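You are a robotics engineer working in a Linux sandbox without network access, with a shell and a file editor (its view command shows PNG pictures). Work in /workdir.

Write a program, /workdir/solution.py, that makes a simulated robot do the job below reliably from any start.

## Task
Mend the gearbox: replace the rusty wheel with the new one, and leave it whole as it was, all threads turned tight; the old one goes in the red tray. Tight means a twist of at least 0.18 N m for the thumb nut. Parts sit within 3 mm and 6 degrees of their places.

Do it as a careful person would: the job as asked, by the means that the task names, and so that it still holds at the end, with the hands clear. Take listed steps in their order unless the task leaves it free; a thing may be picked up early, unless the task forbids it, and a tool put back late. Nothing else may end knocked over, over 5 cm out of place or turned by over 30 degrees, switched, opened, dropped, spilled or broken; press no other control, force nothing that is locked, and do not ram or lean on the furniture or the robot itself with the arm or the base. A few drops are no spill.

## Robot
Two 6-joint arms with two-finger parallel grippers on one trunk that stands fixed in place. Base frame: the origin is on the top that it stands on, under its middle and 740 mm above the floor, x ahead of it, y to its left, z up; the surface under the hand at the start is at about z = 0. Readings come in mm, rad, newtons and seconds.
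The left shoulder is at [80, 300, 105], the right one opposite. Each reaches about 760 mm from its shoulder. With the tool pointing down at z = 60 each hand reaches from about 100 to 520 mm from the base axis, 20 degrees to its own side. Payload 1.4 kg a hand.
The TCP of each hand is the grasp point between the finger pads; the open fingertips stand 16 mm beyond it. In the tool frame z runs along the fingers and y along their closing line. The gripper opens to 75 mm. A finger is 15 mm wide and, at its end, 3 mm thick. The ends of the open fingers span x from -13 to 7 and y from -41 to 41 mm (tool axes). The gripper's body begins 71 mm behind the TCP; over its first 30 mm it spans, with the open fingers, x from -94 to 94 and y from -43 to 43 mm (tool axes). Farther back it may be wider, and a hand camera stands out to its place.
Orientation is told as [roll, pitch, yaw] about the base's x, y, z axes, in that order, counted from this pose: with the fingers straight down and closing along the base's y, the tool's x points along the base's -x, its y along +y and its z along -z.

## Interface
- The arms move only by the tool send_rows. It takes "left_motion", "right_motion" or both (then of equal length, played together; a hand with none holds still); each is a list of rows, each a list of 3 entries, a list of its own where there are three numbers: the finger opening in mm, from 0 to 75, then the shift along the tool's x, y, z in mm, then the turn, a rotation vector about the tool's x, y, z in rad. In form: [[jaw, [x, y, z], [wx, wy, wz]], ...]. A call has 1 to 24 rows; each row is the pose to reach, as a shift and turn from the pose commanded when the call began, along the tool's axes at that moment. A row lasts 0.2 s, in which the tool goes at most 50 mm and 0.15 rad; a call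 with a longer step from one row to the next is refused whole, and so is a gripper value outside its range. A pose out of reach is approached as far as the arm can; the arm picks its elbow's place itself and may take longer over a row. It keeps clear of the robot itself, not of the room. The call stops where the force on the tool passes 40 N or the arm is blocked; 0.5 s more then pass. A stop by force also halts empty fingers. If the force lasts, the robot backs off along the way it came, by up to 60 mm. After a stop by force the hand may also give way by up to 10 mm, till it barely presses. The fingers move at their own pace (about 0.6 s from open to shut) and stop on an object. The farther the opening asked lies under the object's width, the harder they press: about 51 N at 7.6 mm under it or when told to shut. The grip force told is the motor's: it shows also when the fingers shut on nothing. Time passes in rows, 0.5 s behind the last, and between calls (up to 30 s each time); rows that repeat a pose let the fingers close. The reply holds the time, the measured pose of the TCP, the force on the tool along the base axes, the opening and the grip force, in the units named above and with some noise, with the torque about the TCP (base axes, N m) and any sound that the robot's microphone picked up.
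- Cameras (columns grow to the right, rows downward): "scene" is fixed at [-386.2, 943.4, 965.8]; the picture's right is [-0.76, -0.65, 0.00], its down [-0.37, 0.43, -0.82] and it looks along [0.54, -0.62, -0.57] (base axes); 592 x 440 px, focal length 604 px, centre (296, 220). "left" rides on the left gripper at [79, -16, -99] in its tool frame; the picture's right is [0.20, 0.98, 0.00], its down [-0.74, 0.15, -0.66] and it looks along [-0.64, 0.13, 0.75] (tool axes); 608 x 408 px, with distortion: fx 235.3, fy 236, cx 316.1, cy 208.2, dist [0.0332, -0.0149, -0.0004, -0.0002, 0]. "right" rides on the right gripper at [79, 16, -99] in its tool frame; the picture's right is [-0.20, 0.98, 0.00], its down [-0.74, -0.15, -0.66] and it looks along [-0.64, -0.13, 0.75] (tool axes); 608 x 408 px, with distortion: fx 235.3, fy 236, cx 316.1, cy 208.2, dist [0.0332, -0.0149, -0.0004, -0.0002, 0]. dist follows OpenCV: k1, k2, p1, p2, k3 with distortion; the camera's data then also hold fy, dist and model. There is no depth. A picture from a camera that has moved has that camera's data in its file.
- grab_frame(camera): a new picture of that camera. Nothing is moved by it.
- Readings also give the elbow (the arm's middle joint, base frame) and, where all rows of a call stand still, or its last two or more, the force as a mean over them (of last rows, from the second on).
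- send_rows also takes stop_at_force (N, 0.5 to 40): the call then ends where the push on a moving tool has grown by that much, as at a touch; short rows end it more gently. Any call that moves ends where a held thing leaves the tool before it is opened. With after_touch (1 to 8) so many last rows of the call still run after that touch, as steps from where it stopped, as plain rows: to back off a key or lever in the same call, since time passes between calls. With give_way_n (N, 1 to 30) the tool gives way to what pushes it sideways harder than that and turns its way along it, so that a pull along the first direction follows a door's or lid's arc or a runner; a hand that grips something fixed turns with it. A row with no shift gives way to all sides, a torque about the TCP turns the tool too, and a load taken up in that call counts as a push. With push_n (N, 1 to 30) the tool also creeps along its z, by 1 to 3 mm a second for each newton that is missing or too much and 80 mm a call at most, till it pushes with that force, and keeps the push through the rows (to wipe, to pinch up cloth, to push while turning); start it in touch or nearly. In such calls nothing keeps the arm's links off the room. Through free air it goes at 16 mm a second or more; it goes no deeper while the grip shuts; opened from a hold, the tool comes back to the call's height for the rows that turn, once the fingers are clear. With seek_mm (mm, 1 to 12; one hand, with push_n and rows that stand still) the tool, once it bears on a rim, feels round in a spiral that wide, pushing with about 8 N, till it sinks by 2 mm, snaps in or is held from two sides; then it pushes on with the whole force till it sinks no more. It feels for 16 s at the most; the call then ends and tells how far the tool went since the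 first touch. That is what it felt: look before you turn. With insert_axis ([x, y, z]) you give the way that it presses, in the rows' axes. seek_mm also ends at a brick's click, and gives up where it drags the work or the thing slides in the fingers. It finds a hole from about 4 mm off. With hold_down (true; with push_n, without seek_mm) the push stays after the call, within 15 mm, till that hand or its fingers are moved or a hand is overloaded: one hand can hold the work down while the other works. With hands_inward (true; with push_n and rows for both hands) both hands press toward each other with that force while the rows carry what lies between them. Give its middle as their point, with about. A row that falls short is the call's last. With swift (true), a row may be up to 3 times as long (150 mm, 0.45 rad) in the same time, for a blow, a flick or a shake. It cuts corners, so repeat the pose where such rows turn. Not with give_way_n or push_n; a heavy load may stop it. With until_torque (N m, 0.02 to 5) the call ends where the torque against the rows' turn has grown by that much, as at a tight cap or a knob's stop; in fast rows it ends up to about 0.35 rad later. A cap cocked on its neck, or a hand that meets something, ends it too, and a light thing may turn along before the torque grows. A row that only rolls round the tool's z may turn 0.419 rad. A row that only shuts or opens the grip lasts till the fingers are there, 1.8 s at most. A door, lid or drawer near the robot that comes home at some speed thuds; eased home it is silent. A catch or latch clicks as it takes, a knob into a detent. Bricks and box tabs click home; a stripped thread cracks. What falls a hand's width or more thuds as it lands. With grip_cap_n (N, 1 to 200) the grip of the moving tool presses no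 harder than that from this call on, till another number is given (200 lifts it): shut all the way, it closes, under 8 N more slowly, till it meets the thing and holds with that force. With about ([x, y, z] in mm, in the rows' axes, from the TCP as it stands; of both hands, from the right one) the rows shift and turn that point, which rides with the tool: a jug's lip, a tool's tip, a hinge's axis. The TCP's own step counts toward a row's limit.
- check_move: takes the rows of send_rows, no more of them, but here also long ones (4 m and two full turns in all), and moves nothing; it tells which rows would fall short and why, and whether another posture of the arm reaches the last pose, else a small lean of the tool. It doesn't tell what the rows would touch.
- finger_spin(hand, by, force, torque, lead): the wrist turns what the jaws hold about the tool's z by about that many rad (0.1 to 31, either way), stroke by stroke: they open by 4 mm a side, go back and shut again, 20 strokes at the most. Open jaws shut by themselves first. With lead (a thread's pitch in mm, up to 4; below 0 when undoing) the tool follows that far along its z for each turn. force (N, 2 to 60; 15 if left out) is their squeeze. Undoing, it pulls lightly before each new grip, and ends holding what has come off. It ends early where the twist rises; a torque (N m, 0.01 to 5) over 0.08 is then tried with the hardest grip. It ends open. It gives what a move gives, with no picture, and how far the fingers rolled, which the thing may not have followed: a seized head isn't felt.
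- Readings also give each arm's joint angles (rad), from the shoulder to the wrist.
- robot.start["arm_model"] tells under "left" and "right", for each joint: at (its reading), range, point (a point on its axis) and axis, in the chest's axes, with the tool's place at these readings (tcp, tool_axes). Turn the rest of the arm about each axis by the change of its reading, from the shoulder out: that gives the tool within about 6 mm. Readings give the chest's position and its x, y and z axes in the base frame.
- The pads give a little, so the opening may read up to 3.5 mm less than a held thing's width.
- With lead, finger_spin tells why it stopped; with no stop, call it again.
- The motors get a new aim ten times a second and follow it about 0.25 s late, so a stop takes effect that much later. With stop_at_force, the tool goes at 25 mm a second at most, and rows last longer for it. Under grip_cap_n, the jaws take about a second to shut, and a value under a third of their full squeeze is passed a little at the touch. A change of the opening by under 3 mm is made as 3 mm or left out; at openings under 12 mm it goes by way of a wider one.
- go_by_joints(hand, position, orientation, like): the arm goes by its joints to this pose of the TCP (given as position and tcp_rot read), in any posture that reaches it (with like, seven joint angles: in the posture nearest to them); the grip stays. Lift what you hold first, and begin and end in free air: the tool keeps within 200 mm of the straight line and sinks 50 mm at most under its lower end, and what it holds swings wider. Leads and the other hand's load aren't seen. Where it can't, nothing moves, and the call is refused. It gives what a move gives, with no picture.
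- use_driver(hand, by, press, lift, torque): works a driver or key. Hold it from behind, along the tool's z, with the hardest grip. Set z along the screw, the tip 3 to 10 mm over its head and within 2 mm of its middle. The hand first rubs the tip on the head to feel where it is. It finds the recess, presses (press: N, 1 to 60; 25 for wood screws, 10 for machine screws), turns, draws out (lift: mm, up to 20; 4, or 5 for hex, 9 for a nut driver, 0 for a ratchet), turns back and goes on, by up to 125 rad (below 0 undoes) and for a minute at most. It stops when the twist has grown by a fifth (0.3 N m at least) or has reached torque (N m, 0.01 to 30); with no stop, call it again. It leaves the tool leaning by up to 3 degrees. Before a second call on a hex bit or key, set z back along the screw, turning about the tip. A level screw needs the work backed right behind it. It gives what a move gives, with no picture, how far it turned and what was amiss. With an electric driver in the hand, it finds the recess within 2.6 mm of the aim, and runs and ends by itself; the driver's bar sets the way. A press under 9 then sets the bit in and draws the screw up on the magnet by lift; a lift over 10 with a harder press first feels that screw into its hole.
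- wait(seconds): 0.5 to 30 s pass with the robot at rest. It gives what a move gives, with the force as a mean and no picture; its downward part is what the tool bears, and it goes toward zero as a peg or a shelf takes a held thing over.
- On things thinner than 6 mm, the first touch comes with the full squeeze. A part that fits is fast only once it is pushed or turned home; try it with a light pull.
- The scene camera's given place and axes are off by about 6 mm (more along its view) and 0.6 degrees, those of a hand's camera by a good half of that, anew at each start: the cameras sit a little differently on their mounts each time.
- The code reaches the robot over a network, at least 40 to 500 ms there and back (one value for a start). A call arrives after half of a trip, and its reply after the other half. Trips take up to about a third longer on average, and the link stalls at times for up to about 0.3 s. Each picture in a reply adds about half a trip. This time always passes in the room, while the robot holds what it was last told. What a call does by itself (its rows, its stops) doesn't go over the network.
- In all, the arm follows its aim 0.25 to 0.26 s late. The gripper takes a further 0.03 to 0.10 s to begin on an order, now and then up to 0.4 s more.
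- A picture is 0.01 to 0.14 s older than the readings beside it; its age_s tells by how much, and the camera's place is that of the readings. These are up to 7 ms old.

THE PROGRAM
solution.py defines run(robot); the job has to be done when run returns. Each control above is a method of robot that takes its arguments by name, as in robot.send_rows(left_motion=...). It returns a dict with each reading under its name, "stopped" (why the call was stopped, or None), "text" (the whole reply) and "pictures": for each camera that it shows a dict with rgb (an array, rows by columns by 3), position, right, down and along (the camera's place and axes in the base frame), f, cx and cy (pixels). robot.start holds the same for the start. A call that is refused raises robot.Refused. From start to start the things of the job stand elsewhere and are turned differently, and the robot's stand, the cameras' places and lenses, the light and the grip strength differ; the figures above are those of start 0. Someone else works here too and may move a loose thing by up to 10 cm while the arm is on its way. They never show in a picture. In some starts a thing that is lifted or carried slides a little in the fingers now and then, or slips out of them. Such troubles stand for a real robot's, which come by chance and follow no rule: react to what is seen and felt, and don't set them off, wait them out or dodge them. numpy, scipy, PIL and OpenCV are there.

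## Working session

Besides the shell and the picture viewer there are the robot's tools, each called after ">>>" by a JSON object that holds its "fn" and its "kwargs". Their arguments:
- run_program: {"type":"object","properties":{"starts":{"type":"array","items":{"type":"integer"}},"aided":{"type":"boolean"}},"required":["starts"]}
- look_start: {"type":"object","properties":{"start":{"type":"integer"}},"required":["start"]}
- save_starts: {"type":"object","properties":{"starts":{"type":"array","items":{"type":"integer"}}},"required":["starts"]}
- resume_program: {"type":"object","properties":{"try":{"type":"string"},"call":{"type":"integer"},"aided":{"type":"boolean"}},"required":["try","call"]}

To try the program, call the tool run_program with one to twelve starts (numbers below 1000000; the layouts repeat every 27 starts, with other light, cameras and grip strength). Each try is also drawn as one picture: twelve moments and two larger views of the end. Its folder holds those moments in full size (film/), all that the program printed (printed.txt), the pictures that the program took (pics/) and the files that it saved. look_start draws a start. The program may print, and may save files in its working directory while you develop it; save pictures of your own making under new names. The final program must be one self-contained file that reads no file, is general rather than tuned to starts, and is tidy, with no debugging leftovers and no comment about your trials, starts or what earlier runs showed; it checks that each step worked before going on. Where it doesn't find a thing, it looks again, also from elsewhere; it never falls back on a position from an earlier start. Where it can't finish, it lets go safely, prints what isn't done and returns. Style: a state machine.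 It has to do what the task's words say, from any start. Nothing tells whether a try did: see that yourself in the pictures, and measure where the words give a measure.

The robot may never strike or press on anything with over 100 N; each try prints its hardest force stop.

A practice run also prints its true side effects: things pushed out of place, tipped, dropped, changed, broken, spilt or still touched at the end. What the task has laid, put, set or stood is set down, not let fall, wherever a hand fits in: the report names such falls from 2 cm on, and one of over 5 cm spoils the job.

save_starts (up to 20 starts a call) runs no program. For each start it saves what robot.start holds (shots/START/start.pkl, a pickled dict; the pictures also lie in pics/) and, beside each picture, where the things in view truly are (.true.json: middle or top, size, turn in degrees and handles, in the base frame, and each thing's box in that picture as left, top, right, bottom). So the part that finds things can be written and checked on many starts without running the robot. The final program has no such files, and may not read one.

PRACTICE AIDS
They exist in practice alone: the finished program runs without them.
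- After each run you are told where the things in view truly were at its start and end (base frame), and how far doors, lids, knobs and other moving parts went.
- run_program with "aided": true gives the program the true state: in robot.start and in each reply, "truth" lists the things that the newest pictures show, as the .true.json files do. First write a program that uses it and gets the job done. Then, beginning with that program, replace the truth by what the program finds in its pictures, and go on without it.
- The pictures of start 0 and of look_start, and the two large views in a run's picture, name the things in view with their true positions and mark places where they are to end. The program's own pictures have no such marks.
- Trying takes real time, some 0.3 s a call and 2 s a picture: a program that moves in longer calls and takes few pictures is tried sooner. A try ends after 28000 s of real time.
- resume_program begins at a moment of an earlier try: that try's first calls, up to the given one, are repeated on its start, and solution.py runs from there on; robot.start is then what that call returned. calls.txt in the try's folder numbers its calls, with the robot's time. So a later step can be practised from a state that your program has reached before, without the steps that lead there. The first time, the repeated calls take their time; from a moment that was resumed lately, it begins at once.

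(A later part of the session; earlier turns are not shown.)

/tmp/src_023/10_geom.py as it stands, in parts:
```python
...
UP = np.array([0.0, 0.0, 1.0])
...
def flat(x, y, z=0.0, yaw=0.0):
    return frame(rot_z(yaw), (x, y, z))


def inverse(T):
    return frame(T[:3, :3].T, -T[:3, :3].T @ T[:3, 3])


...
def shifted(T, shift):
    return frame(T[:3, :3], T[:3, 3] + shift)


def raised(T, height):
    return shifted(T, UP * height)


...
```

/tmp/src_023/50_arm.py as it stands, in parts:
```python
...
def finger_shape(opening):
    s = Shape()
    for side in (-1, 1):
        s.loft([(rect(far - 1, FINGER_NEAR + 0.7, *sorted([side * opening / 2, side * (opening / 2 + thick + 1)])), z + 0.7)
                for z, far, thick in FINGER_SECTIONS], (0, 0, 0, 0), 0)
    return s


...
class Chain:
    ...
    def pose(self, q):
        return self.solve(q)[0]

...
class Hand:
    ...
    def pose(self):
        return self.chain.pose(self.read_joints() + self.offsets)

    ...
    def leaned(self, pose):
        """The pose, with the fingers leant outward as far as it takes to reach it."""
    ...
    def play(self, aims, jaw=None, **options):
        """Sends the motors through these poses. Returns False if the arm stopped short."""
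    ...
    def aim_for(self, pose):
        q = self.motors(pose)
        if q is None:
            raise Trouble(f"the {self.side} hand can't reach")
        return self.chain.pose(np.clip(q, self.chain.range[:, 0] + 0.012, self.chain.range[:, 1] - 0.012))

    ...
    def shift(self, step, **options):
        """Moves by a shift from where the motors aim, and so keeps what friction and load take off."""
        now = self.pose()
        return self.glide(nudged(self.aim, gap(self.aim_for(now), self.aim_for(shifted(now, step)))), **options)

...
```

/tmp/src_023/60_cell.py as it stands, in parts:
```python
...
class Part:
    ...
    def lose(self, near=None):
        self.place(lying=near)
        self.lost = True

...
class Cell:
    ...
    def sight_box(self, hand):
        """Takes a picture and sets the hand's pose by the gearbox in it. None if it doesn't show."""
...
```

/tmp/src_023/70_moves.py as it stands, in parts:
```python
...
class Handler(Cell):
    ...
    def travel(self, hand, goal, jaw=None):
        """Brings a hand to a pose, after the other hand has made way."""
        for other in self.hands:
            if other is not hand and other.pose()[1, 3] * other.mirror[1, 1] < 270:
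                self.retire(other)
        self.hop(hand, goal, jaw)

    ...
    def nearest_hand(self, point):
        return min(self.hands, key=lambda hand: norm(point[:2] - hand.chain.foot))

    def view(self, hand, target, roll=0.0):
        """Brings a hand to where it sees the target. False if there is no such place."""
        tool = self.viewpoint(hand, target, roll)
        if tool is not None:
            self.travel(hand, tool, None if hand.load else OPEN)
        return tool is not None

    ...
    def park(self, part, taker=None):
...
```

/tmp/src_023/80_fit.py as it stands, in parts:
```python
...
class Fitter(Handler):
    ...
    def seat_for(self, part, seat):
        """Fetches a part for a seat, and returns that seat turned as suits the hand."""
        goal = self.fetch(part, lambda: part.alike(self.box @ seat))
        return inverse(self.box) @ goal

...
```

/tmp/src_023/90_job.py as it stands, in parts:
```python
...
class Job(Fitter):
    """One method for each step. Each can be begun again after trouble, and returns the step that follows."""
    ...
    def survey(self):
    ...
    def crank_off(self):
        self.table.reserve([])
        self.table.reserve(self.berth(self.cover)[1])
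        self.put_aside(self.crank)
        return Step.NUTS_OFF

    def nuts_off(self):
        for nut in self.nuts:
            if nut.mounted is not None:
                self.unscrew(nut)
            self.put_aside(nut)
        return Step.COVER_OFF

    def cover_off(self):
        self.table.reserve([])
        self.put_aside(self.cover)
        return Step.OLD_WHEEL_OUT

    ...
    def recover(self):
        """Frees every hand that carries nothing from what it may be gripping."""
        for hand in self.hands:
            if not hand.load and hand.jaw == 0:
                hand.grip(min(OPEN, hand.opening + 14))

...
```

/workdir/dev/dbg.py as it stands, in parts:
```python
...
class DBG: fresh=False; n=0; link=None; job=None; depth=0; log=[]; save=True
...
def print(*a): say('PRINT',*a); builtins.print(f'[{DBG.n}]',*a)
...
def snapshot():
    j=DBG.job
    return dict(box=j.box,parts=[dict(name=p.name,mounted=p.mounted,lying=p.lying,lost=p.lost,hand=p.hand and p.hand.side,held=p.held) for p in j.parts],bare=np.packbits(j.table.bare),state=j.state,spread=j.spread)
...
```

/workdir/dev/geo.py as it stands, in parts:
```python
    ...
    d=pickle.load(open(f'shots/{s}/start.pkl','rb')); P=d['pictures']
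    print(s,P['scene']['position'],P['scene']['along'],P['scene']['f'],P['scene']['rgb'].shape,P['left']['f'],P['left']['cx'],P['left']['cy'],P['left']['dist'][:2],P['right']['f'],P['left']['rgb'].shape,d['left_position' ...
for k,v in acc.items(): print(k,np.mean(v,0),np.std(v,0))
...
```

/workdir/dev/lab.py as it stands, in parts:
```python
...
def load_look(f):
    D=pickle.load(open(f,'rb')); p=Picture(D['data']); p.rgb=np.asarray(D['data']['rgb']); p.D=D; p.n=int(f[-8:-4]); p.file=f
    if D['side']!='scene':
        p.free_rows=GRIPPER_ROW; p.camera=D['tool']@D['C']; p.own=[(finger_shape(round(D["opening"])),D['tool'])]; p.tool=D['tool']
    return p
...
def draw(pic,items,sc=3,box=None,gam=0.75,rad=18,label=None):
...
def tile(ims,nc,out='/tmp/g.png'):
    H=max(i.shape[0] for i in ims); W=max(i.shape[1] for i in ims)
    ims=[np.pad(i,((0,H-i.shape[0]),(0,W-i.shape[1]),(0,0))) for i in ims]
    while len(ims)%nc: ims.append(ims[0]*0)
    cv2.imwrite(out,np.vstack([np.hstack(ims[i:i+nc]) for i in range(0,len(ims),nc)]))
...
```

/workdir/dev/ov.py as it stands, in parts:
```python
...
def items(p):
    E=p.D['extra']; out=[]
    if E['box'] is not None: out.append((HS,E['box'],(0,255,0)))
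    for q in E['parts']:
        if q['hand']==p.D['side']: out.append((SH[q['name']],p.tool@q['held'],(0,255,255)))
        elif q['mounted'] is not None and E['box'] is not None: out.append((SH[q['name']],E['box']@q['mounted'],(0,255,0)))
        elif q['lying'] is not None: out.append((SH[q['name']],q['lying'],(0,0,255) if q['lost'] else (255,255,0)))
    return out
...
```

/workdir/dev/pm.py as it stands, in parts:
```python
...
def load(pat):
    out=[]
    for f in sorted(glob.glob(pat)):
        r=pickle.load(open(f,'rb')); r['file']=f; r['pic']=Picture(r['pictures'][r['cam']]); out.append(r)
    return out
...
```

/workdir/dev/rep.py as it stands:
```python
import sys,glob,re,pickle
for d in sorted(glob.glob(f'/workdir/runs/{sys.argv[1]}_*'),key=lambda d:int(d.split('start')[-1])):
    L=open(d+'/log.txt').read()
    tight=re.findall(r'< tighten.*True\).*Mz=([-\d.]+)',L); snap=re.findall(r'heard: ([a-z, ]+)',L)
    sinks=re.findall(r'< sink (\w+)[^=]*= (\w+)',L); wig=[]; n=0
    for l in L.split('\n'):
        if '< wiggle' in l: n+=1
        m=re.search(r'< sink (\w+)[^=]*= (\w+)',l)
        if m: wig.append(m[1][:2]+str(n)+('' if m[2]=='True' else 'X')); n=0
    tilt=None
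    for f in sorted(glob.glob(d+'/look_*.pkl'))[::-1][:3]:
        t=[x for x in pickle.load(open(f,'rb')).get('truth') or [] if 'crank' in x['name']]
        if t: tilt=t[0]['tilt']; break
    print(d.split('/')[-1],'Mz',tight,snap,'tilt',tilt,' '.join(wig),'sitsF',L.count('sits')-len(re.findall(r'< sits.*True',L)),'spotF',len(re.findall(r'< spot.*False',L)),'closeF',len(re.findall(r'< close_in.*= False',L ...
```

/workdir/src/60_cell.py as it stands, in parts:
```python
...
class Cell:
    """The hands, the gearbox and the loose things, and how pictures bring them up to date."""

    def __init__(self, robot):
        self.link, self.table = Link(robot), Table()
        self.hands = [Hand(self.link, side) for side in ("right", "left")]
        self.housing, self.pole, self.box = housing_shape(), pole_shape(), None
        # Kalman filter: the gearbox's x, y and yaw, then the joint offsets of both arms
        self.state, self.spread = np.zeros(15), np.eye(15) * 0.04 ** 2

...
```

```bash
cd /workdir && python3 dev/rep.py 023 | cut -c1-220 | head -120; ls runs/023_start68 | head -30
```

```text
023_start67 Mz ['0.32', '0.51'] ['pop', 'snap'] tilt 0 ne0 co0 th0 th0 cr0 sitsF 0 spotF 1 closeF 0 parks 4 trouble 0 other 
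023_start68 Mz [] ['pop'] tilt 11  sitsF 0 spotF 129 closeF 0 parks 4 trouble 5 other {'send_rows: stopped in row N (right hand): the held'}
023_start73 Mz ['0.5', '0.48'] ['pop', 'snap'] tilt 0 ne0 co0 th0 th0 cr0 sitsF 1 spotF 2 closeF 0 parks 4 trouble 0 other 
023_start75 Mz ['0.48', '0.48'] ['pop', 'snap'] tilt 0 ne0 co0 th0 th0 cr0 sitsF 0 spotF 5 closeF 0 parks 4 trouble 0 other 
023_start83 Mz ['0.52', '0.47'] ['pop', 'snap'] tilt 0 ne0 co0 th0 th0 cr0 sitsF 0 spotF 23 closeF 0 parks 4 trouble 0 other 
023_start84 Mz ['0.49', '0.48'] ['pop', 'snap'] tilt 0 ne0 co0 th0 th0 cr0 sitsF 2 spotF 3 closeF 0 parks 4 trouble 0 other 
023_start87 Mz ['0.48', '0.55'] ['pop', 'snap'] tilt 0 ne0 co0 th0 th0 cr0 sitsF 2 spotF 4 closeF 0 parks 4 trouble 0 other 
023_start88 Mz ['0.5', '0.47'] ['pop', 'snap'] tilt 0 ne0 co3X co0 th0 th0 cr0 sitsF 1 spotF 3 closeF 0 parks 4 trouble 0 other 
023_start89 Mz ['0.52', '0.67'] ['pop', 'snap'] tilt 0 ne0 co0 th3X th0 th0 cr0 sitsF 2 spotF 3 closeF 0 parks 4 trouble 0 other 
023_start91 Mz ['0.58', '0.55'] ['pop', 'snap'] tilt 0 ne0 co3X co0 th0 th0 cr0 sitsF 1 spotF 0 closeF 0 parks 4 trouble 0 other 
calls.txt
film
film.png
log.txt
look_0001.pkl
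look_0004.pkl
look_0006.pkl
look_0008.pkl
look_0010.pkl
look_0012.pkl
look_0013.pkl
look_0016.pkl
look_0018.pkl
look_0020.pkl
look_0022.pkl
look_0024.pkl
look_0026.pkl
look_0028.pkl
look_0031.pkl
look_0033.pkl
look_0035.pkl
look_0038.pkl
look_0042.pkl
look_0044.pkl
look_0048.pkl
look_0056.pkl
look_0058.pkl
look_0060.pkl
look_0063.pkl
look_0120.pkl
```

```bash
cd /workdir && grep -n "" runs/023_start68/log.txt | awk -F'[][]' '{split($2,a," "); if (a[1]>=212 && a[1]<=236) print}' | cut -c1-260; python3 dev/ov.py 023_start68 1 2 218-236; ls runs/023_start68/look_02[12]*
```

```text
171:[212 495s]   < spot thumb nut . = True <269.8,-195.1,1.6 y107.4 t0.4> merit 0.83
172:[212 495s]   < set_down thumb nut <270.0,-195.0,0.0 y105.0 t0.0> = True 
173:[212 495s] > cover_off
174:[212 495s]  < parking_spot cover right <-21.3,-25.9,23.5 y120.0 t0.0> right = (0.83, <270.0,-405.0,0.0 y-150.0 t0.0>) 
175:[212 495s]  < parking_spot cover left <-21.3,-25.9,23.5 y75.0 t0.0> left = (2.38, <345.0,375.0,0.0 y-15.0 t0.0>) 
176:[212 495s]  < berth cover = (., .) 
177:[212 495s]  > pick cover .
178:[212 495s]   > locate cover
179:[212 495s]   < choose_grip cover . (0.00, 0.19, -0.19, 0.38, 0.55) = (right, <-21.3,-25.9,23.5 y90.0 t0.0>) 
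180:[213 499s]   < travel right <270.1,28.7,110.5 y-2.7 t0.0> 31.50 = None r p=[271.9  27.3 112.6] hd=-0.05 tilt=0.01 lead=[-2.   1.2 -2.1] F=[1.9, 3.3, 1.8] Mz=0.01 jaw=31.8
181:[214 499s]   < find_box . = (<295.1,6.3,1.5 y-92.7 t0.2>, 0.59) 
182:[216 501s]   < find_box . = (<294.2,6.8,-0.2 y-92.5 t0.1>, 0.57) 
183:[221 505s]   < find_box . = (<294.7,6.0,-0.6 y-92.8 t0.3>, 0.54) 
184:[221 505s]   < close_in right cover <-21.3,-25.9,23.5 y90.0 t0.0> = True r p=[269.4  28.1  66.1] hd=-0.04 tilt=0.01 lead=[0.9 2.7 1.8] F=[-0.9, -1.7, -0.3] Mz=0.02 jaw=31.8
185:[222 506s]   < squeeze right cover = None r p=[269.6  28.4  66.2] hd=-0.04 tilt=0.01 lead=[0.8 2.4 1.7] F=[-0.2, -0.3, 0.5] Mz=-0.01 jaw=16.8
186:[223 506s]   < fit_held cover . = 0.53 grip at [-0.   -0.36 -0.09] axis [0. 0.] yaw -89.9
187:[225 510s]   < draw_up cover 66 = True r p=[271.5  30.2  93.7] hd=-0.04 tilt=0.01 lead=[-0.9  0.4  3.4] F=[-1.8, -0.9, -2.1] Mz=0.02 jaw=16.8 under=70.4
188:[225 510s]  > park cover
189:[225 510s]   < parking_spot cover right <-21.7,-25.9,23.4 y89.9 t0.2> right = (0.78, <300.0,-375.0,0.0 y-90.0 t0.0>) 
190:[226 513s]   !! send_rows: stopped in row 9 (right hand): the held thing left the tool; the commanded pose is now the measured one
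191:[226 513s] PRINT Trouble with 'take off the cover': the cover has slipped out.
192:[227 514s] > cover_off
193:[227 514s]  > locate cover
194:[229 518s]   < travel right <248.3,-160.3,150.0 y34.6 t8.6> 75.00 = None r p=[ 249.5 -158.4  148.7] hd=0.60 tilt=0.15 lead=[-1.1 -2.   1.4] F=[0.6, 0.4, 0.2] Mz=-0.02 jaw=74.5
195:[230 518s]   < spot cover . = False <302.1,-133.4,71.0 y-80.6 t0.2> merit 0.30
196:[231 524s]   < travel right <283.9,-190.7,150.0 y80.4 t8.6> 75.00 = None r p=[ 283.4 -190.2  149.5] hd=1.40 tilt=0.15 lead=[ 0.5 -0.6  0.4] F=[-0.4, 0.2, -0.2] Mz=-0.03 jaw=74.5
197:[232 524s]   < spot cover . = False <302.1,-133.4,71.0 y-80.6 t0.2> merit 0.37
198:[233 529s]   < travel right <248.3,-160.3,150.0 y34.6 t8.6> 75.00 = None r p=[ 248.7 -159.6  149.7] hd=0.60 tilt=0.15 lead=[-0.5 -0.7  0.3] F=[0.4, 0.0, 0.0] Mz=0.0 jaw=74.5
199:[234 529s]   < spot cover . = False <302.1,-133.4,71.0 y-80.6 t0.2> merit 0.28
200:[235 533s]   < travel right <235.6,-175.5,150.0 y33.1 t8.6> 75.00 = None r p=[ 236.2 -172.8  149.2] hd=0.59 tilt=0.15 lead=[-0.4 -2.9  0.7] F=[1.1, 2.0, 1.1] Mz=0.0 jaw=74.5
201:[236 533s]   < spot cover . = False <302.1,-133.4,71.0 y-80.6 t0.2> merit 0.30
runs/023_start68/look_0212.pkl
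runs/023_start68/look_0214.pkl
runs/023_start68/look_0216.pkl
runs/023_start68/look_0221.pkl
runs/023_start68/look_0223.pkl
```

View /tmp/g.png

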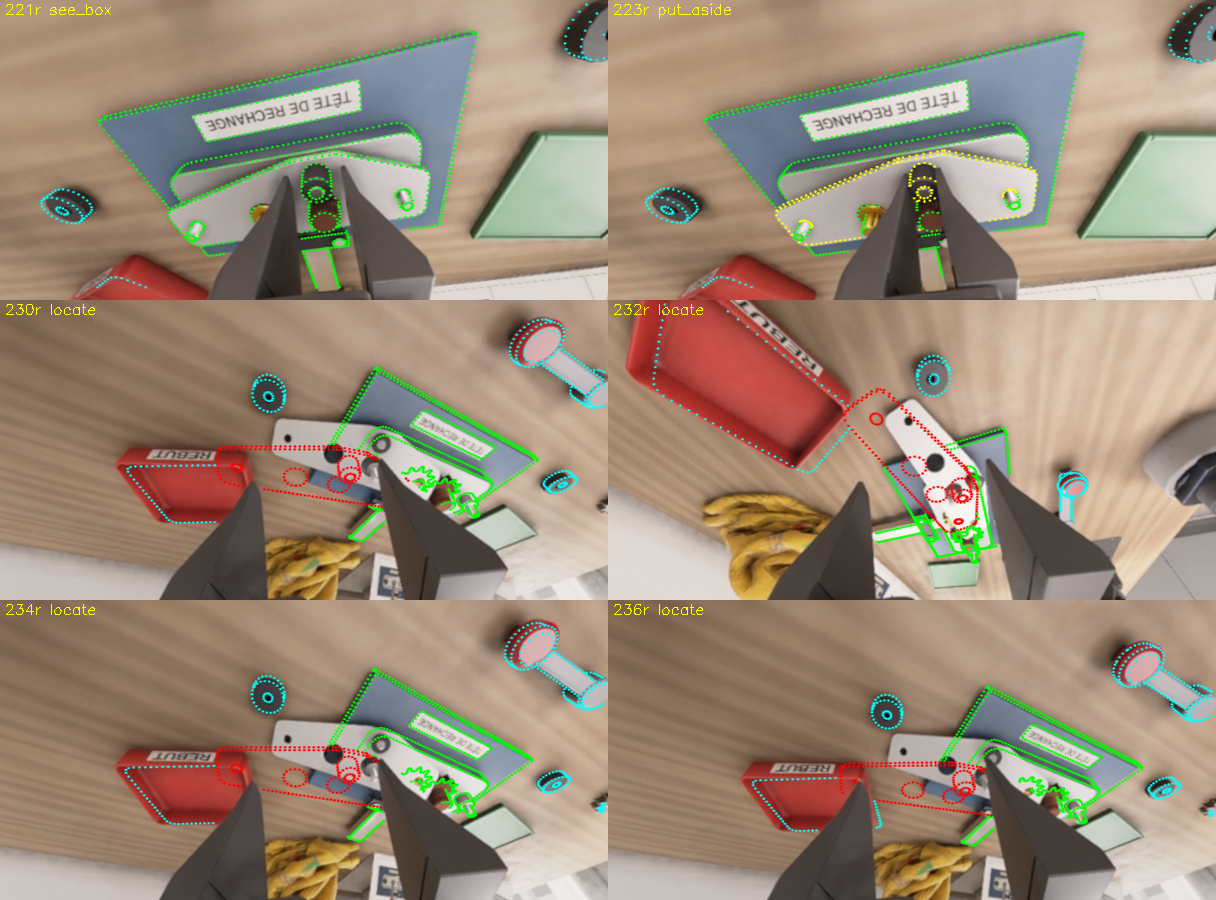

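```bash
cd /workdir && grep -l "slipped\|left the tool" runs/*/log.txt runs/*/printed.txt 2>/dev/null; python3 - <<'E'
import pickle
D=pickle.load(open('runs/023_start68/look_0230.pkl','rb'))
for t in D['truth']: print(t)
D=pickle.load(open('runs/023_start68/look_0004.pkl','rb'))
for t in D['truth']: 
    if 'tray' in t['name']: print(t)
print(D['extra']['parts'][-1])
D=pickle.load(open('runs/023_start68/look_0230.pkl','rb'))
print(D['extra']['parts'][-1])
E
cat dev/core.py dev/mk.sh
```

```text
runs/018_start28/log.txt
runs/018_start31/log.txt
runs/018_start46/log.txt
runs/020_start67/log.txt
runs/020_start75/log.txt
runs/020_start81/log.txt
runs/023_start68/log.txt
runs/011_start0/printed.txt
runs/018_start31/printed.txt
runs/020_start67/printed.txt
runs/020_start75/printed.txt
runs/020_start81/printed.txt
runs/023_start68/printed.txt
{'name': 'gearbox housing', 'centre': [329.0, 12.0, 29.0], 'size': [240.0, 225.0, 58.0], 'yaw': -90.0, 'tilt': 0, 'foot_top_z': [0.0, 58.0]}
{'name': 'brass gear', 'centre': [291.0, -9.0, 46.0], 'size': [48.0, 48.0, 35.0], 'yaw': -76.0, 'tilt': 0, 'foot_top_z': [28.0, 63.0]}
{'name': 'new wheel', 'centre': [214.0, 344.0, 17.0], 'size': [48.0, 48.0, 34.0], 'yaw': 120.0, 'tilt': 0, 'foot_top_z': [0.0, 34.0]}
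{'name': 'gear cover', 'centre': [282.0, -92.0, 40.0], 'size': [180.0, 60.0, 23.0], 'yaw': -75.0, 'tilt': 28, 'foot_top_z': [-9.0, 89.0]}
{'name': 'thumb nut', 'centre': [230.0, 199.0, 9.0], 'size': [30.0, 30.0, 17.0], 'yaw': -161.0, 'tilt': 0, 'foot_top_z': [0.0, 17.0]}
{'name': 'thumb nut', 'centre': [275.0, -187.0, 9.0], 'size': [30.0, 30.0, 17.0], 'yaw': -65.0, 'tilt': 0, 'foot_top_z': [0.0, 17.0]}
{'name': 'crank', 'centre': [142.0, 36.0, 19.0], 'size': [53.0, 121.0, 54.0], 'yaw': -164.0, 'tilt': 11, 'foot_top_z': [-20.0, 58.0]}
{'name': 'rusty wheel', 'centre': [292.0, 34.0, 45.0], 'size': [48.0, 48.0, 34.0], 'yaw': -90.0, 'tilt': 0, 'foot_top_z': [28.0, 62.0]}
{'name': 'scrap', 'top': [428.0, -235.0, 4.0], 'size': [134.0, 104.0], 'yaw': -68.0}
{'name': 'red tray', 'centre': [428.0, -235.0, 16.0], 'size': [140.0, 110.0, 32.0], 'yaw': -68.0, 'tilt': 0, 'foot_top_z': [0.0, 32.0]}
{'name': 'green parts tray', 'centre': [356.0, 241.0, 6.0], 'size': [130.0, 110.0, 11.0], 'yaw': -102.0, 'tilt': 0, 'foot_top_z': [0.0, 11.0]}
{'name': 'opener leaflet', 'centre': [582.0, 307.0, 133.0], 'size': [420.0, 193.0, 265.0], 'yaw': -88.0, 'tilt': 0, 'foot_top_z': [0.0, 265.0]}
{'name': 'yellow t-shirt', 'centre': [568.0, -33.0, 38.0], 'corners': [[468.0, 39.0, 10.0], [593.0, -129.0, 7.0], [671.0, -104.0, 7.0], [550.0, 79.0, 9.0]], 'top_z': 135.0, 'own_corners': [[653.0, -44.0, 2.0], [563.0, -60.0, 2.0], [550.0, 67.0, 1.0], [625.0, -108.0, 2.0]], 'lies_open': 0.17, 'neck': [479.0, 27.0, 1.0]}
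{'name': 'green parts tray', 'centre': [356.0, 241.0, 6.0], 'size': [130.0, 110.0, 11.0], 'yaw': -102.0, 'tilt': 0, 'foot_top_z': [0.0, 11.0]}
{'name': 'red tray', 'centre': [428.0, -235.0, 16.0], 'size': [140.0, 110.0, 32.0], 'yaw': -68.0, 'tilt': 0, 'foot_top_z': [0.0, 32.0]}
{'name': 'red tray', 'mounted': None, 'lying': None, 'lost': True, 'hand': None, 'held': None}
{'name': 'red tray', 'mounted': None, 'lying': array([[-3.92702256e-01, -9.19237555e-01,  2.80580708e-02,
         4.14856208e+02],
       [ 9.19651012e-01, -3.92340965e-01,  1.76233563e-02,
        -2.38832573e+02],
       [-5.19172039e-03,  3.27243650e-02,  9.99450930e-01,
         2.19288865e+00],
       [ 0.00000000e+00,  0.00000000e+00,  0.00000000e+00,
         1.00000000e+00]]), 'lost': False, 'hand': None, 'held': None}
import glob,pickle,sys,os
src=''.join(open(f).read() for f in sorted(glob.glob('/workdir/src/[1-9]*.py')))
exec(compile(src,'core','exec'))
np.set_printoptions(precision=2,suppress=True,linewidth=200)
#!/bin/sh
cd /workdir; cat src/[1-9]*.py dev/dbg.py $1 > solution.py; python3 -m py_compile solution.py
```

```bash
cd /workdir && for r in 018_start28 018_start31 018_start46 020_start67 020_start75 020_start81; do echo == $r; grep -B3 -A1 "slipped\|left the tool" runs/$r/log.txt | cut -c1-230 | head -9; done
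```

```text
== 018_start28
[522 686s]  < close_in left thumb nut <0.0,0.0,19.5 y135.0 t0.0> = True l p=[215.1  98.3  73.5] hd=-0.40 tilt=0.00 lead=[ 0.4  1.7 -2.3] F=[-0.3, -0.1, 1.9] Mz=0.03 jaw=43.0
[523 688s] PRINT Trouble with 'turn the thumb nuts on tight': the fingers have missed the thumb nut.
[523 688s] > withdraw
[524 690s]  !! send_rows: stopped in row 3 (left hand): the held thing left the tool; the commanded pose is now the measured one
[524 690s]  PRINT The right hand is not clear: the left hand was stopped on its way.
== 018_start31
[41 63s]   < close_in left crank <0.0,0.0,20.5 y75.7 t0.0> = True l p=[249.1  36.5  68.5] hd=-0.63 tilt=0.00 lead=[-0.1 -1.  -1. ] F=[-1.7, 1.9, -0.6] Mz=-0.01 jaw=40.2
[42 65s]   < squeeze left crank = None l p=[249.1  36.4  68.6] hd=-0.63 tilt=0.00 lead=[-0.2 -0.9 -1. ] F=[0.3, 1.7, 0.1] Mz=0.03 jaw=25.0
[43 65s]   < fit_held crank . = 0.54 grip at [ 0.43  0.38 -0.93] axis [0. 0.] yaw -75.6
[44 67s]   !! send_rows: heard: pop | stopped in row 7 (left hand): the held thing left the tool; the commanded pose is now the measured one
[44 67s] PRINT Trouble with 'take off the crank': the crank has slipped out.
[45 68s] > crank_off
== 018_start46
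[540 668s]  < close_in left thumb nut <0.0,0.0,19.5 y120.0 t0.0> = True l p=[224.8  20.   72.7] hd=-0.49 tilt=0.00 lead=[ 1.3 -0.4 -2.1] F=[-0.6, 1.2, -1.1] Mz=0.0 jaw=42.9
[541 669s] PRINT Trouble with 'turn the thumb nuts on tight': the fingers have missed the thumb nut.
[541 669s] > withdraw
[542 671s]  !! send_rows: stopped in row 7 (left hand): the held thing left the tool; the commanded pose is now the measured one
[542 671s]  PRINT The left hand is not clear: the left hand was stopped on its way.
== 020_start67
[652 854s]   < line_up thumb nut <74.0,0.0,46.2 y180.0 t0.0> 60.50 = None r p=[ 241.1 -233.6   79.8] hd=-0.22 tilt=0.15 lead=[-4.3  3.   0.8] F=[0.4, -0.6, -0.6] Mz=0.03 jaw=28.1 under=60.4
[655 862s]   < wiggle 2.40 0.06 = True r p=[ 239.4 -232.7   75.8] hd=-0.22 tilt=0.15 lead=[-2.4  2.2 -3.6] F=[1.2, 1.4, 6.9] Mz=-0.09 jaw=28.1
[656 863s]   < sink thumb nut 54.20 6.00 = True r p=[ 239.4 -233.1   75.4] hd=-0.22 tilt=0.15 lead=[-2.6  2.5 -7.3] F=[-3.5, -2.0, 5.7] Mz=-0.1 jaw=28.1 under=56.1
[657 866s]  !! send_rows: stopped in row 8 (right hand): the held thing left the tool; the commanded pose is now the measured one
[657 866s] PRINT Trouble with 'turn the thumb nuts on tight': the thumb nut has slipped out.
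[658 867s] > nuts_on
== 020_start75
[384 564s]   < wiggle 3.20 0.06 = True l p=[240.4 107.   76.5] hd=-0.35 tilt=0.06 lead=[ 0.8 -0.6 -7.1] F=[-0.3, 1.0, 5.3] Mz=-0.02 jaw=28.1
[386 571s]   < wiggle 4.00 0.06 = True l p=[239.4 108.9  72.8] hd=-0.34 tilt=0.06 lead=[ 1.9 -2.4 -3.9] F=[0.5, -1.3, 2.9] Mz=-0.01 jaw=27.9
[387 572s]   < sink thumb nut 54.20 6.00 = True l p=[239.5 109.   72.7] hd=-0.34 tilt=0.06 lead=[ 1.8 -2.5 -5.8] F=[0.8, -0.9, 3.9] Mz=0.01 jaw=27.9 under=53.3
[388 574s]  !! send_rows: stopped in row 6 (left hand): the held thing left the tool; the commanded pose is now the measured one
[388 574s] PRINT Trouble with 'turn the thumb nuts on tight': the thumb nut has slipped out.
[389 575s] > nuts_on
== 020_start81
[448 679s]   < find_box . = (<214.6,-29.3,-0.2 y-89.9 t0.1>, 0.58) 
[448 679s]   < line_up thumb nut <74.0,0.0,46.2 y150.0 t0.0> 60.50 = None r p=[ 213.5 -103.6   80.7] hd=0.52 tilt=0.01 lead=[-1.5  0.2  0.1] F=[1.8, 0.7, 0.9] Mz=0.0 jaw=28.9 under=61.4
[451 683s]   < sink thumb nut 54.20 6.00 = True r p=[ 213.4 -104.2   73.9] hd=0.53 tilt=0.01 lead=[-1.3  0.7 -6.5] F=[1.1, 1.8, 5.4] Mz=-0.04 jaw=28.9 under=54.6
[452 686s]  !! send_rows: stopped in row 10 (right hand): the held thing left the tool; the commanded pose is now the measured one
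[452 686s] PRINT Trouble with 'turn the thumb nuts on tight': the thumb nut has slipped out.
[453 688s] > nuts_on
```

```bash
cd /workdir && cat > dev/drops.py <<'E'

def run(robot):
    DBG.start={k:v for k,v in robot.start.items() if k!='pictures'}; j=Job(robot); DBG.job=j; DBG.link=j.link
    rnd=np.random.default_rng(int(abs(robot.start['left_position'][0]*1000+robot.start['right_position'][2]*10)))
    DBG.save=False
    try:
        j.survey(); j.crank_off(); j.nuts_off(); j.cover_off()
    except Exception:
        print(traceback.format_exc()); return
    out=[]
    for part in (j.old,j.new,*j.nuts,j.crank,j.cover):
        try:
            DBG.save=False
            seat=j.seat_for(part,part.seat); hand=part.hand
            start=j.box@raised(seat,80-seat[2,3])
            if part in (j.cover,j.crank): start=start@flat(0,0,0,rnd.uniform(-.3,.3))
            a=rnd.uniform(0,2*np.pi); d=np.array([np.cos(a),np.sin(a),0]); k=int(rnd.integers(0,4))
            start=shifted(start,d*rnd.uniform(0,25))@inverse(part.held)
            j.travel(hand,start)
            aims=[hand.aim_for(hand.leaned(shifted(start,d*26*i))) for i in range(1,k+3)]
            try: hand.play(aims,[0]*k+[part.width+14]*2)
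            except Trouble as t: print(t)
            if part.hand: part.lose(hand.pose()@part.held)
            near=part.lying.copy()
            hand.shift(UP*50)
            DBG.save=True; ns=[]
            h=j.nearest_hand(near[:3,3])
            for roll in (0,0.9,-0.9,0.4):
                if j.view(h,near[:3,3]*[1,1,0]+20*UP,roll):
                    p=j.sight_box(h); ns.append((DBG.n,None if p is None else p.camera,j.box))
            out.append(dict(part=j.parts.index(part),near=near,looks=ns,extra=snapshot()))
            pickle.dump(out,open('drops.pkl','wb'))
        except Exception as e:
            print(part.name,e)
            try:
                j.recover()
                if part.hand: j.park(part)
            except Exception as e: print(e)
E
sh dev/mk.sh dev/drops.py
```

```text
(no output)
```

>>> {"fn": "run_program", "kwargs": {"starts": [0,1,3,9,13,19], "aided": true}}

```text
start 0: the program ran to its end; ended at 804 s after 394 calls; force stops 0; side effects: none; picture: runs/024_start0/film.png
truly, at the start (base frame, mm): gearbox housing middle [251.0, -32.0, 29.0], turned -91.0 degrees; new wheel middle [442.0, 218.0, 17.0], turned 31.0 degrees; gear cover middle [205.0, -31.0, 53.0], turned -91.0 degrees; thumb nut middle [215.0, 43.0, 55.0], turned -91.0 degrees; thumb nut middle [212.0, -105.0, 55.0], turned -91.0 degrees; crank middle [263.0, -54.0, 76.0], turned -76.0 degrees; rusty wheel middle [214.0, -10.0, 45.0], turned -91.0 degrees; scrap top [333.0, -290.0, 4.0], turned -62.0 degrees; red tray middle [333.0, -290.0, 16.0], turned -62.0 degrees; green parts tray middle [340.0, 260.0, 6.0], turned -90.0 degrees; opener leaflet middle [599.0, 339.0, 133.0], turned -91.0 degrees; yellow t-shirt middle [568.0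, -33.0, 38.0], its own corners (two of the hem, then the upper outer ends) [[653.0, -44.0, 2.0], [563.0, -60.0, 2.0], [550.0, 67.0, 1.0], [625.0, -108.0, 2.0]], the middle of its top edge [479.0, 27.0, 1.0], 17% lying open
truly, at the end (base frame, mm): gearbox housing middle [251.0, -32.0, 29.0], turned -91.0 degrees; brass gear middle [213.0, -53.0, 46.0], turned -78.0 degrees; new wheel middle [270.0, 44.0, 37.0], turned 4.0 degrees; gear cover middle [144.0, -77.0, 23.0], turned -87.0 degrees; thumb nut middle [208.0, 14.0, 37.0], turned -2.0 degrees; thumb nut middle [259.0, -92.0, 26.0], turned -130.0 degrees; crank middle [275.0, -35.0, 43.0], turned -80.0 degrees; rusty wheel middle [306.0, 24.0, 23.0], turned -96.0 degrees; scrap top [333.0, -290.0, 4.0], turned -62.0 degrees; green parts tray middle [340.0, 260.0, 6.0], turned -90.0 degrees; red tray middle [333.0, -290.0, 16.0], turned -62.0 degrees; opener leaflet middle [599.0, 339.0, 133.0], turned -91.0 degrees; yellow t-shirt middle [568.0, -33.0, 38.0], its own corners (two of the hem, then the upper outer ends) [[653.0, -44.0, 2.0], [563.0, -60.0, 2.0], [550.0, 67.0, 1.0], [625.0, -108.0, 2.0]], the middle of its top edge [479.0, 27.0, 1.0], 17% lying open
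[251] rusty wheel the right hand can't reach

start 1: the program ran to its end; ended at 798 s after 396 calls; force stops 0; side effects: oh nut0 on the floor; picture: runs/024_start1/film.png
truly, at the start (base frame, mm): gearbox housing middle [236.0, 12.0, 29.0], turned -99.0 degrees; new wheel middle [312.0, 289.0, 27.0], turned 37.0 degrees; gear cover middle [191.0, 20.0, 53.0], turned -99.0 degrees; thumb nut middle [211.0, 91.0, 55.0], turned -99.0 degrees; thumb nut middle [188.0, -55.0, 55.0], turned -99.0 degrees; crank middle [245.0, -11.0, 76.0], turned -84.0 degrees; rusty wheel middle [203.0, 39.0, 45.0], turned -99.0 degrees; scrap top [379.0, -348.0, 4.0], turned -66.0 degrees; green parts tray middle [342.0, 300.0, 6.0], turned -70.0 degrees; red tray middle [379.0, -348.0, 16.0], turned -66.0 degrees; opener leaflet middle [581.0, 321.0, 133.0], turned -100.0 degrees; yellow t-shirt middle [568.0, -33.0, 38.0], its own corners (two of the hem, then the upper outer ends) [[653.0, -44.0, 2.0], [563.0, -60.0, 2.0], [550.0, 67.0, 1.0], [625.0, -108.0, 2.0]], the middle of its top edge [479.0, 27.0, 1.0], 17% lying open; grey parts tray middle [555.0, 413.0, -275.0], turned -90.0 degrees
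truly, at the end (base frame, mm): gearbox housing middle [236.0, 12.0, 29.0], turned -99.0 degrees; brass gear middle [196.0, -3.0, 46.0], turned -85.0 degrees; new wheel middle [357.0, 90.0, 17.0], turned -83.0 degrees; gear cover middle [142.0, 95.0, 23.0], turned -114.0 degrees; thumb nut middle [249.0, -38.0, 20.0], turned -129.0 degrees; crank middle [236.0, 67.0, 37.0], turned 46.0 degrees; rusty wheel middle [320.0, -34.0, 17.0], turned 120.0 degrees; green parts tray middle [342.0, 300.0, 6.0], turned -70.0 degrees; opener leaflet middle [581.0, 321.0, 133.0], turned -100.0 degrees
[396] cover the right hand can't reach

start 3: the program ran to its end; ended at 801 s after 390 calls; force stops 0; side effects: none; picture: runs/024_start3/film.png
truly, at the start (base frame, mm): gearbox housing middle [199.0, 5.0, 29.0], turned -93.0 degrees; new wheel middle [231.0, 279.0, 17.0], turned 75.0 degrees; gear cover middle [154.0, 7.0, 53.0], turned -93.0 degrees; thumb nut middle [165.0, 80.0, 55.0], turned -93.0 degrees; thumb nut middle [159.0, -68.0, 55.0], turned -93.0 degrees; crank middle [211.0, -18.0, 76.0], turned -78.0 degrees; rusty wheel middle [163.0, 28.0, 45.0], turned -93.0 degrees; scrap top [386.0, -212.0, 4.0], turned -95.0 degrees; green parts tray middle [366.0, 285.0, 6.0], turned -95.0 degrees; red tray middle [386.0, -212.0, 16.0], turned -95.0 degrees; opener leaflet middle [593.0, 373.0, 133.0], turned -84.0 degrees; yellow t-shirt middle [568.0, -33.0, 38.0], its own corners (two of the hem, then the upper outer ends) [[653.0, -44.0, 2.0], [563.0, -60.0, 2.0], [550.0, 67.0, 1.0], [625.0, -108.0, 2.0]], the middle of its top edge [479.0, 27.0, 1.0], 17% lying open
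truly, at the end (base frame, mm): gearbox housing middle [199.0, 5.0, 29.0], turned -93.0 degrees; brass gear middle [161.0, -15.0, 46.0], turned -77.0 degrees; new wheel middle [323.0, 201.0, 23.0], turned 50.0 degrees; gear cover middle [97.0, 42.0, 23.0], turned -96.0 degrees; thumb nut middle [467.0, 502.0, 15.0], turned -161.0 degrees; thumb nut middle [59.0, -12.0, 9.0], turned -146.0 degrees; crank middle [253.0, 48.0, 27.0], turned 77.0 degrees; rusty wheel middle [223.0, 90.0, 36.0], turned -92.0 degrees; scrap top [386.0, -212.0, 4.0], turned -95.0 degrees; red tray middle [386.0, -212.0, 16.0], turned -95.0 degrees; green parts tray middle [366.0, 285.0, 6.0], turned -95.0 degrees; yellow t-shirt middle [568.0, -33.0, 38.0], its own corners (two of the hem, then the upper outer ends) [[653.0, -44.0, 2.0], [563.0, -60.0, 2.0], [550.0, 67.0, 1.0], [625.0, -108.0, 2.0]], the middle of its top edge [479.0, 27.0, 1.0], 17% lying open

start 9: the program ran to its end; ended at 632 s after 287 calls; force stops 0; side effects: none; picture: runs/024_start9/film.png
truly, at the start (base frame, mm): gearbox housing middle [191.0, -30.0, 29.0], turned -86.0 degrees; new wheel middle [157.0, 158.0, 17.0], turned 66.0 degrees; gear cover middle [145.0, -33.0, 53.0], turned -86.0 degrees; thumb nut middle [149.0, 41.0, 55.0], turned -86.0 degrees; thumb nut middle [158.0, -106.0, 55.0], turned -86.0 degrees; crank middle [204.0, -51.0, 76.0], turned -71.0 degrees; rusty wheel middle [152.0, -11.0, 45.0], turned -86.0 degrees; scrap top [358.0, -297.0, 4.0], turned -106.0 degrees; red tray middle [358.0, -297.0, 16.0], turned -106.0 degrees; opener leaflet middle [534.0, 337.0, 133.0], turned -99.0 degrees; green parts tray middle [298.0, 232.0, 6.0], turned -63.0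 degrees; yellow t-shirt middle [518.0, -33.0, 38.0], its own corners (two of the hem, then the upper outer ends) [[603.0, -44.0, 2.0], [513.0, -60.0, 2.0], [500.0, 67.0, 1.0], [575.0, -108.0, 2.0]], the middle of its top edge [429.0, 27.0, 1.0], 17% lying open
truly, at the end (base frame, mm): gearbox housing middle [191.0, -30.0, 29.0], turned -86.0 degrees; brass gear middle [155.0, -54.0, 46.0], turned -72.0 degrees; new wheel middle [62.0, -38.0, 24.0], turned 111.0 degrees; gear cover middle [298.0, 386.0, 12.0], turned 1.0 degrees; thumb nut middle [327.0, -95.0, 9.0], turned 122.0 degrees; crank middle [348.0, 76.0, 19.0], turned -60.0 degrees; rusty wheel middle [136.0, 13.0, 52.0], turned -89.0 degrees; scrap top [358.0, -297.0, 4.0], turned -106.0 degrees; red tray middle [358.0, -297.0, 16.0], turned -106.0 degrees; green parts tray middle [298.0, 232.0, 6.0], turned -63.0 degrees; yellow t-shirt middle [518.0, -33.0, 38.0], its own corners (two of the hem, then the upper outer ends) [[603.0, -44.0, 2.0], [513.0, -60.0, 2.0], [500.0, 67.0, 1.0], [575.0, -108.0, 2.0]], the middle of its top edge [429.0, 27.0, 1.0], 17% lying open
[279] new wheel the left hand was stopped on its way
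[281] thumb nut the left hand was stopped on its way
[283] thumb nut the left hand was stopped on its way
[285] crank the left hand was stopped on its way
[287] cover the left hand was stopped on its way

start 13: the program ran to its end; ended at 785 s after 400 calls; force stops 0; side effects: none; picture: runs/024_start13/film.png
truly, at the start (base frame, mm): gearbox housing middle [304.0, -162.0, 29.0], turned -104.0 degrees; new wheel middle [437.0, 33.0, 17.0], turned 91.0 degrees; gear cover middle [260.0, -151.0, 53.0], turned -104.0 degrees; thumb nut middle [286.0, -81.0, 55.0], turned -104.0 degrees; thumb nut middle [250.0, -225.0, 55.0], turned -104.0 degrees; crank middle [311.0, -186.0, 76.0], turned -89.0 degrees; rusty wheel middle [273.0, -132.0, 45.0], turned -104.0 degrees; scrap top [400.0, -442.0, 4.0], turned -74.0 degrees; red tray middle [400.0, -442.0, 16.0], turned -74.0 degrees; green parts tray middle [397.0, 142.0, 6.0], turned -85.0 degrees; opener leaflet middle [601.0, 212.0, 133.0], turned -88.0 degrees; yellow t-shirt middle [568.0, -133.0, 38.0], its own corners (two of the hem, then the upper outer ends) [[653.0, -144.0, 2.0], [563.0, -160.0, 2.0], [550.0, -33.0, 1.0], [625.0, -208.0, 2.0]], the middle of its top edge [479.0, -73.0, 1.0], 17% lying open; ring nut middle [500.0, 388.0, -268.0], turned -90.0 degrees; glass crate middle [220.0, 313.0, -261.0], turned -90.0 degrees; grey parts tray middle [555.0, 313.0, -275.0], turned -90.0 degrees; pump barrel middle [625.0, 401.0, -236.0], turned -90.0 degrees
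truly, at the end (base frame, mm): gearbox housing middle [304.0, -162.0, 29.0], turned -104.0 degrees; brass gear middle [262.0, -173.0, 46.0], turned -73.0 degrees; new wheel middle [217.0, -113.0, 36.0], turned -161.0 degrees; gear cover middle [194.0, -46.0, 18.0], turned -123.0 degrees; thumb nut middle [253.0, -129.0, 38.0], turned 122.0 degrees; thumb nut middle [295.0, -243.0, 26.0], turned 9.0 degrees; crank middle [390.0, -162.0, 32.0], turned -94.0 degrees; rusty wheel middle [301.0, -133.0, 45.0], turned -25.0 degrees; green parts tray middle [397.0, 142.0, 6.0], turned -85.0 degrees; yellow t-shirt middle [568.0, -133.0, 38.0], its own corners (two of the hem, then the upper outer ends) [[653.0, -144.0, 2.0], [563.0, -160.0, 2.0], [550.0, -33.0, 1.0], [625.0, -208.0, 2.0]], the middle of its top edge [479.0, -73.0, 1.0], 17% lying open; opener leaflet middle [601.0, 212.0, 133.0], turned -88.0 degrees; red tray middle [400.0, -442.0, 16.0], turned -74.0 degrees; glass crate middle [220.0, 313.0, -261.0], turned -90.0 degrees

start 19: the program ran to its end; ended at 776 s after 392 calls; force stops 0; side effects: none; picture: runs/024_start19/film.png
truly, at the start (base frame, mm): gearbox housing middle [261.0, -49.0, 29.0], turned -86.0 degrees; gear cover middle [216.0, -52.0, 53.0], turned -86.0 degrees; thumb nut middle [219.0, 22.0, 55.0], turned -86.0 degrees; thumb nut middle [229.0, -126.0, 55.0], turned -86.0 degrees; crank middle [275.0, -71.0, 76.0], turned -71.0 degrees; rusty wheel middle [223.0, -31.0, 45.0], turned -86.0 degrees; scrap top [278.0, -348.0, 4.0], turned -115.0 degrees; opener leaflet middle [536.0, 317.0, 133.0], turned -96.0 degrees; green parts tray middle [294.0, 290.0, 6.0], turned -94.0 degrees; red tray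 middle [278.0, -348.0, 16.0], turned -115.0 degrees; yellow t-shirt middle [518.0, -33.0, 38.0], its own corners (two of the hem, then the upper outer ends) [[603.0, -44.0, 2.0], [513.0, -60.0, 2.0], [500.0, 67.0, 1.0], [575.0, -108.0, 2.0]], the middle of its top edge [429.0, 27.0, 1.0], 17% lying open; ring nut middle [450.0, 488.0, -268.0], turned -90.0 degrees; grey parts tray middle [505.0, 413.0, -275.0], turned -90.0 degrees; pump barrel middle [575.0, 501.0, -236.0], turned -90.0 degrees
truly, at the end (base frame, mm): gearbox housing middle [261.0, -49.0, 29.0], turned -86.0 degrees; brass gear middle [226.0, -73.0, 46.0], turned -71.0 degrees; new wheel middle [239.0, -10.0, 52.0], turned -85.0 degrees; gear cover middle [140.0, -51.0, 20.0], turned -96.0 degrees; thumb nut middle [418.0, 8.0, 9.0], turned -105.0 degrees; thumb nut middle [84.0, -162.0, 9.0], turned -175.0 degrees; crank middle [285.0, -57.0, 48.0], turned -64.0 degrees; rusty wheel middle [101.0, -64.0, 17.0], turned -110.0 degrees; green parts tray middle [294.0, 290.0, 6.0], turned -94.0 degrees; opener leaflet middle [536.0, 317.0, 133.0], turned -96.0 degrees; red tray middle [278.0, -348.0, 16.0], turned -115.0 degrees; yellow t-shirt middle [517.0, -33.0, 38.0], its own corners (two of the hem, then the upper outer ends) [[603.0, -44.0, 2.0], [513.0, -61.0, 2.0], [500.0, 67.0, 1.0], [575.0, -108.0, 2.0]], the middle of its top edge [430.0, 30.0, 1.0], 17% lying open; glass crate middle [170.0, 413.0, -261.0], turned -90.0 degrees
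```

```bash
cd /workdir && cat > dev/dlab.py <<'E'
exec(open('/workdir/dev/ov.py').read().split("if __name__")[0])
def cases(*runs):
    out=[]
    for r in runs:
      for d in sorted(glob.glob(f'/workdir/runs/{r}_*'),key=lambda d:int(d.split('start')[-1])):
        if not os.path.exists(d+'/drops.pkl'): continue
        for c in pickle.load(open(d+'/drops.pkl','rb')):
            c['dir']=d; c['pics']=[]
            for n,cam,box in c['looks']:
                p=load_look(f'{d}/look_{n:04d}.pkl'); p.sighted=cam is not None; p.box=box
                if cam is not None:
                    p.camera=c['extra']['box']@inverse(box)@cam; p.tool=p.camera@inverse(p.D['C']); p.own=[(finger_shape(round(p.D["opening"])),p.tool)]
                c['pics'].append(p)
            c['name']=c['extra']['parts'][c['part']]['name']; c['id']=d.split('start')[-1]+c['name'][:2]+str(c['part'])
            out.append(c)
    return out
E
python3 - <<'E'
exec(open('/workdir/dev/dlab.py').read())
C=cases('024'); ims=[]
for c in C:
    print(c['id'],c['near'][:3,3].round(),[p.sighted for p in c['pics']],[(t['centre'],t['tilt']) for t in c['pics'][0].D['truth'] if c['name'] in t['name']] if c['pics'] else None)
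    if c['pics']: ims.append(draw(c['pics'][0],[],0.66,np.array([150,20,490,260]),label=c['id']))
tile(ims,6)
E
tail -22 runs/024_start9/log.txt | cut -c1-250
```

```text
0ne5 [305.  91.  80.] [True, True, True, True] [([270.0, 44.0, 37.0], 25)]
0th1 [196. -27.  81.] [True, True, True, True] [([208.0, 14.0, 37.0], 0), ([345.0, -140.0, 9.0], 0)]
0th2 [297. -42.  81.] [True, True, True, True] [([208.0, 14.0, 37.0], 0), ([259.0, -92.0, 26.0], 90)]
0cr0 [233.  17.  80.] [True, True, True, True] [([275.0, -35.0, 44.0], 55)]
0co3 [227. -91.  80.] [True, True, True, True] [([144.0, -77.0, 23.0], 0)]
1ru4 [255. -61.  81.] [True, True, True, True] [([320.0, -34.0, 17.0], 122)]
1ne5 [339.  71.  81.] [True, True, True, True] [([356.0, 94.0, 17.0], 123)]
1th1 [233.  49.  80.] [True, True, True, True] [([231.0, 87.0, 43.0], 90), ([248.0, -392.0, 9.0], 0)]
1th2 [259. -40.  81.] [True, True, True, True] [([231.0, 87.0, 43.0], 90), ([249.0, -38.0, 20.0], 180)]
1cr0 [142. 105.  80.] [True, True, True, True] [([231.0, 70.0, 37.0], 133)]
3ru4 [235. 124.  79.] [True, True, True, True] [([217.0, 89.0, 37.0], 29)]
3ne5 [265. 133.  79.] [True, True, True, True] [([323.0, 200.0, 23.0], 15)]
3th1 [160. 125.  80.] [True, True, True, True] [([467.0, 502.0, 15.0], 90), ([257.0, -182.0, 9.0], 0)]
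3th2 [94. 15. 81.] [True] [([467.0, 502.0, 15.0], 90), ([63.0, -11.0, 9.0], 180)]
3cr0 [203.  79.  82.] [True, True, True, True] [([253.0, 48.0, 27.0], 180)]
3co3 [125.  80.  79.] [True, True, True] [([95.0, 42.0, 26.0], 23)]
9ru4 [111.  36.  81.] [True] [([136.0, 13.0, 52.0], 19)]
13ru4 [ 319. -243.   80.] [True, True, True, True] [([304.0, -186.0, 48.0], 7)]
13ne5 [ 249. -201.   81.] [True, True, True, True] [([271.0, -139.0, 62.0], 9)]
13th1 [ 212. -196.   81.] [True, True, True, True] [([251.0, -133.0, 40.0], 39), ([153.0, -105.0, 9.0], 0)]
13th2 [ 318. -147.   82.] [True, True, True, True] [([251.0, -133.0, 40.0], 39), ([295.0, -243.0, 26.0], 90)]
13cr0 [ 391. -150.   81.] [True, True, True, True] [([390.0, -162.0, 32.0], 26)]
13co3 [192. -78.  80.] [True, True, True, True] [([194.0, -46.0, 18.0], 14)]
19ru4 [160. -93.  79.] [True, True, True, True] [([103.0, -67.0, 17.0], 123)]
19ne5 [256.  27.  79.] [True, True, True, True] [([238.0, -10.0, 52.0], 22)]
19th1 [287. -13.  80.] [True, True, True, True] [([418.0, 8.0, 9.0], 0), ([344.0, -139.0, 9.0], 0)]
19th2 [  92. -179.   81.] [True] [([418.0, 8.0, 9.0], 0), ([84.0, -162.0, 9.0], 180)]
19cr0 [247. -19.  79.] [True, True, True, True] [([285.0, -57.0, 48.0], 60)]
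19co3 [184. -20.  79.] [True, True, True, True] [([140.0, -51.0, 20.0], 19)]
[279 622s] !! send_rows: left hand out of reach, approached as far as the arm can: row 1 (row 1: the arm would meet the robot's body; short by 6.0 mm and 0.052 rad)
[279 622s] PRINT new wheel the left hand was stopped on its way
[279 622s] > pick thumb nut .
[279 622s]  > locate thumb nut
[279 622s]  < choose_grip thumb nut . (0.00, 0.19, -0.19, 0.38, 0.55) = (left, <0.0,0.0,19.5 y90.0 t0.0>) 
[281 624s]  !! send_rows: left hand out of reach, approached as far as the arm can: row 2 (row 2: the arm would meet the robot's body; short by 3.0 mm and 0.035 rad)
[281 624s] PRINT thumb nut the left hand was stopped on its way
[281 624s] > pick thumb nut .
[281 624s]  > locate thumb nut
[281 624s]  < choose_grip thumb nut . (0.00, 0.19, -0.19, 0.38, 0.55) = (right, <0.0,0.0,19.5 y-90.0 t0.0>) 
[283 627s]  !! send_rows: left hand out of reach, approached as far as the arm can: row 3 (row 3: the arm would meet the robot's body; short by 23.0 mm and 0.017 rad)
[283 627s] PRINT thumb nut the left hand was stopped on its way
[283 627s] > pick crank .
[283 627s]  > locate crank
[283 627s]  < choose_grip crank . (0.00, 0.19, -0.19, 0.38, 0.55) = (left, <0.0,0.0,20.5 y75.7 t0.0>) 
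[285 629s]  !! send_rows: left hand out of reach, approached as far as the arm can: row 3 (row 3: the arm would meet the robot's body; short by 21.0 mm and 0.017 rad)
[285 629s] PRINT crank the left hand was stopped on its way
[285 629s] > pick cover .
[285 629s]  > locate cover
[285 629s]  < choose_grip cover . (0.00, 0.19, -0.19, 0.38, 0.55) = (left, <-21.3,-25.9,23.5 y45.0 t0.0>) 
[287 632s]  !! send_rows: left hand out of reach, approached as far as the arm can: row 1 (row 1: the arm would meet the robot's body; short by 4.0 mm and 0.052 rad)
[287 632s] PRINT cover the left hand was stopped on its way
```

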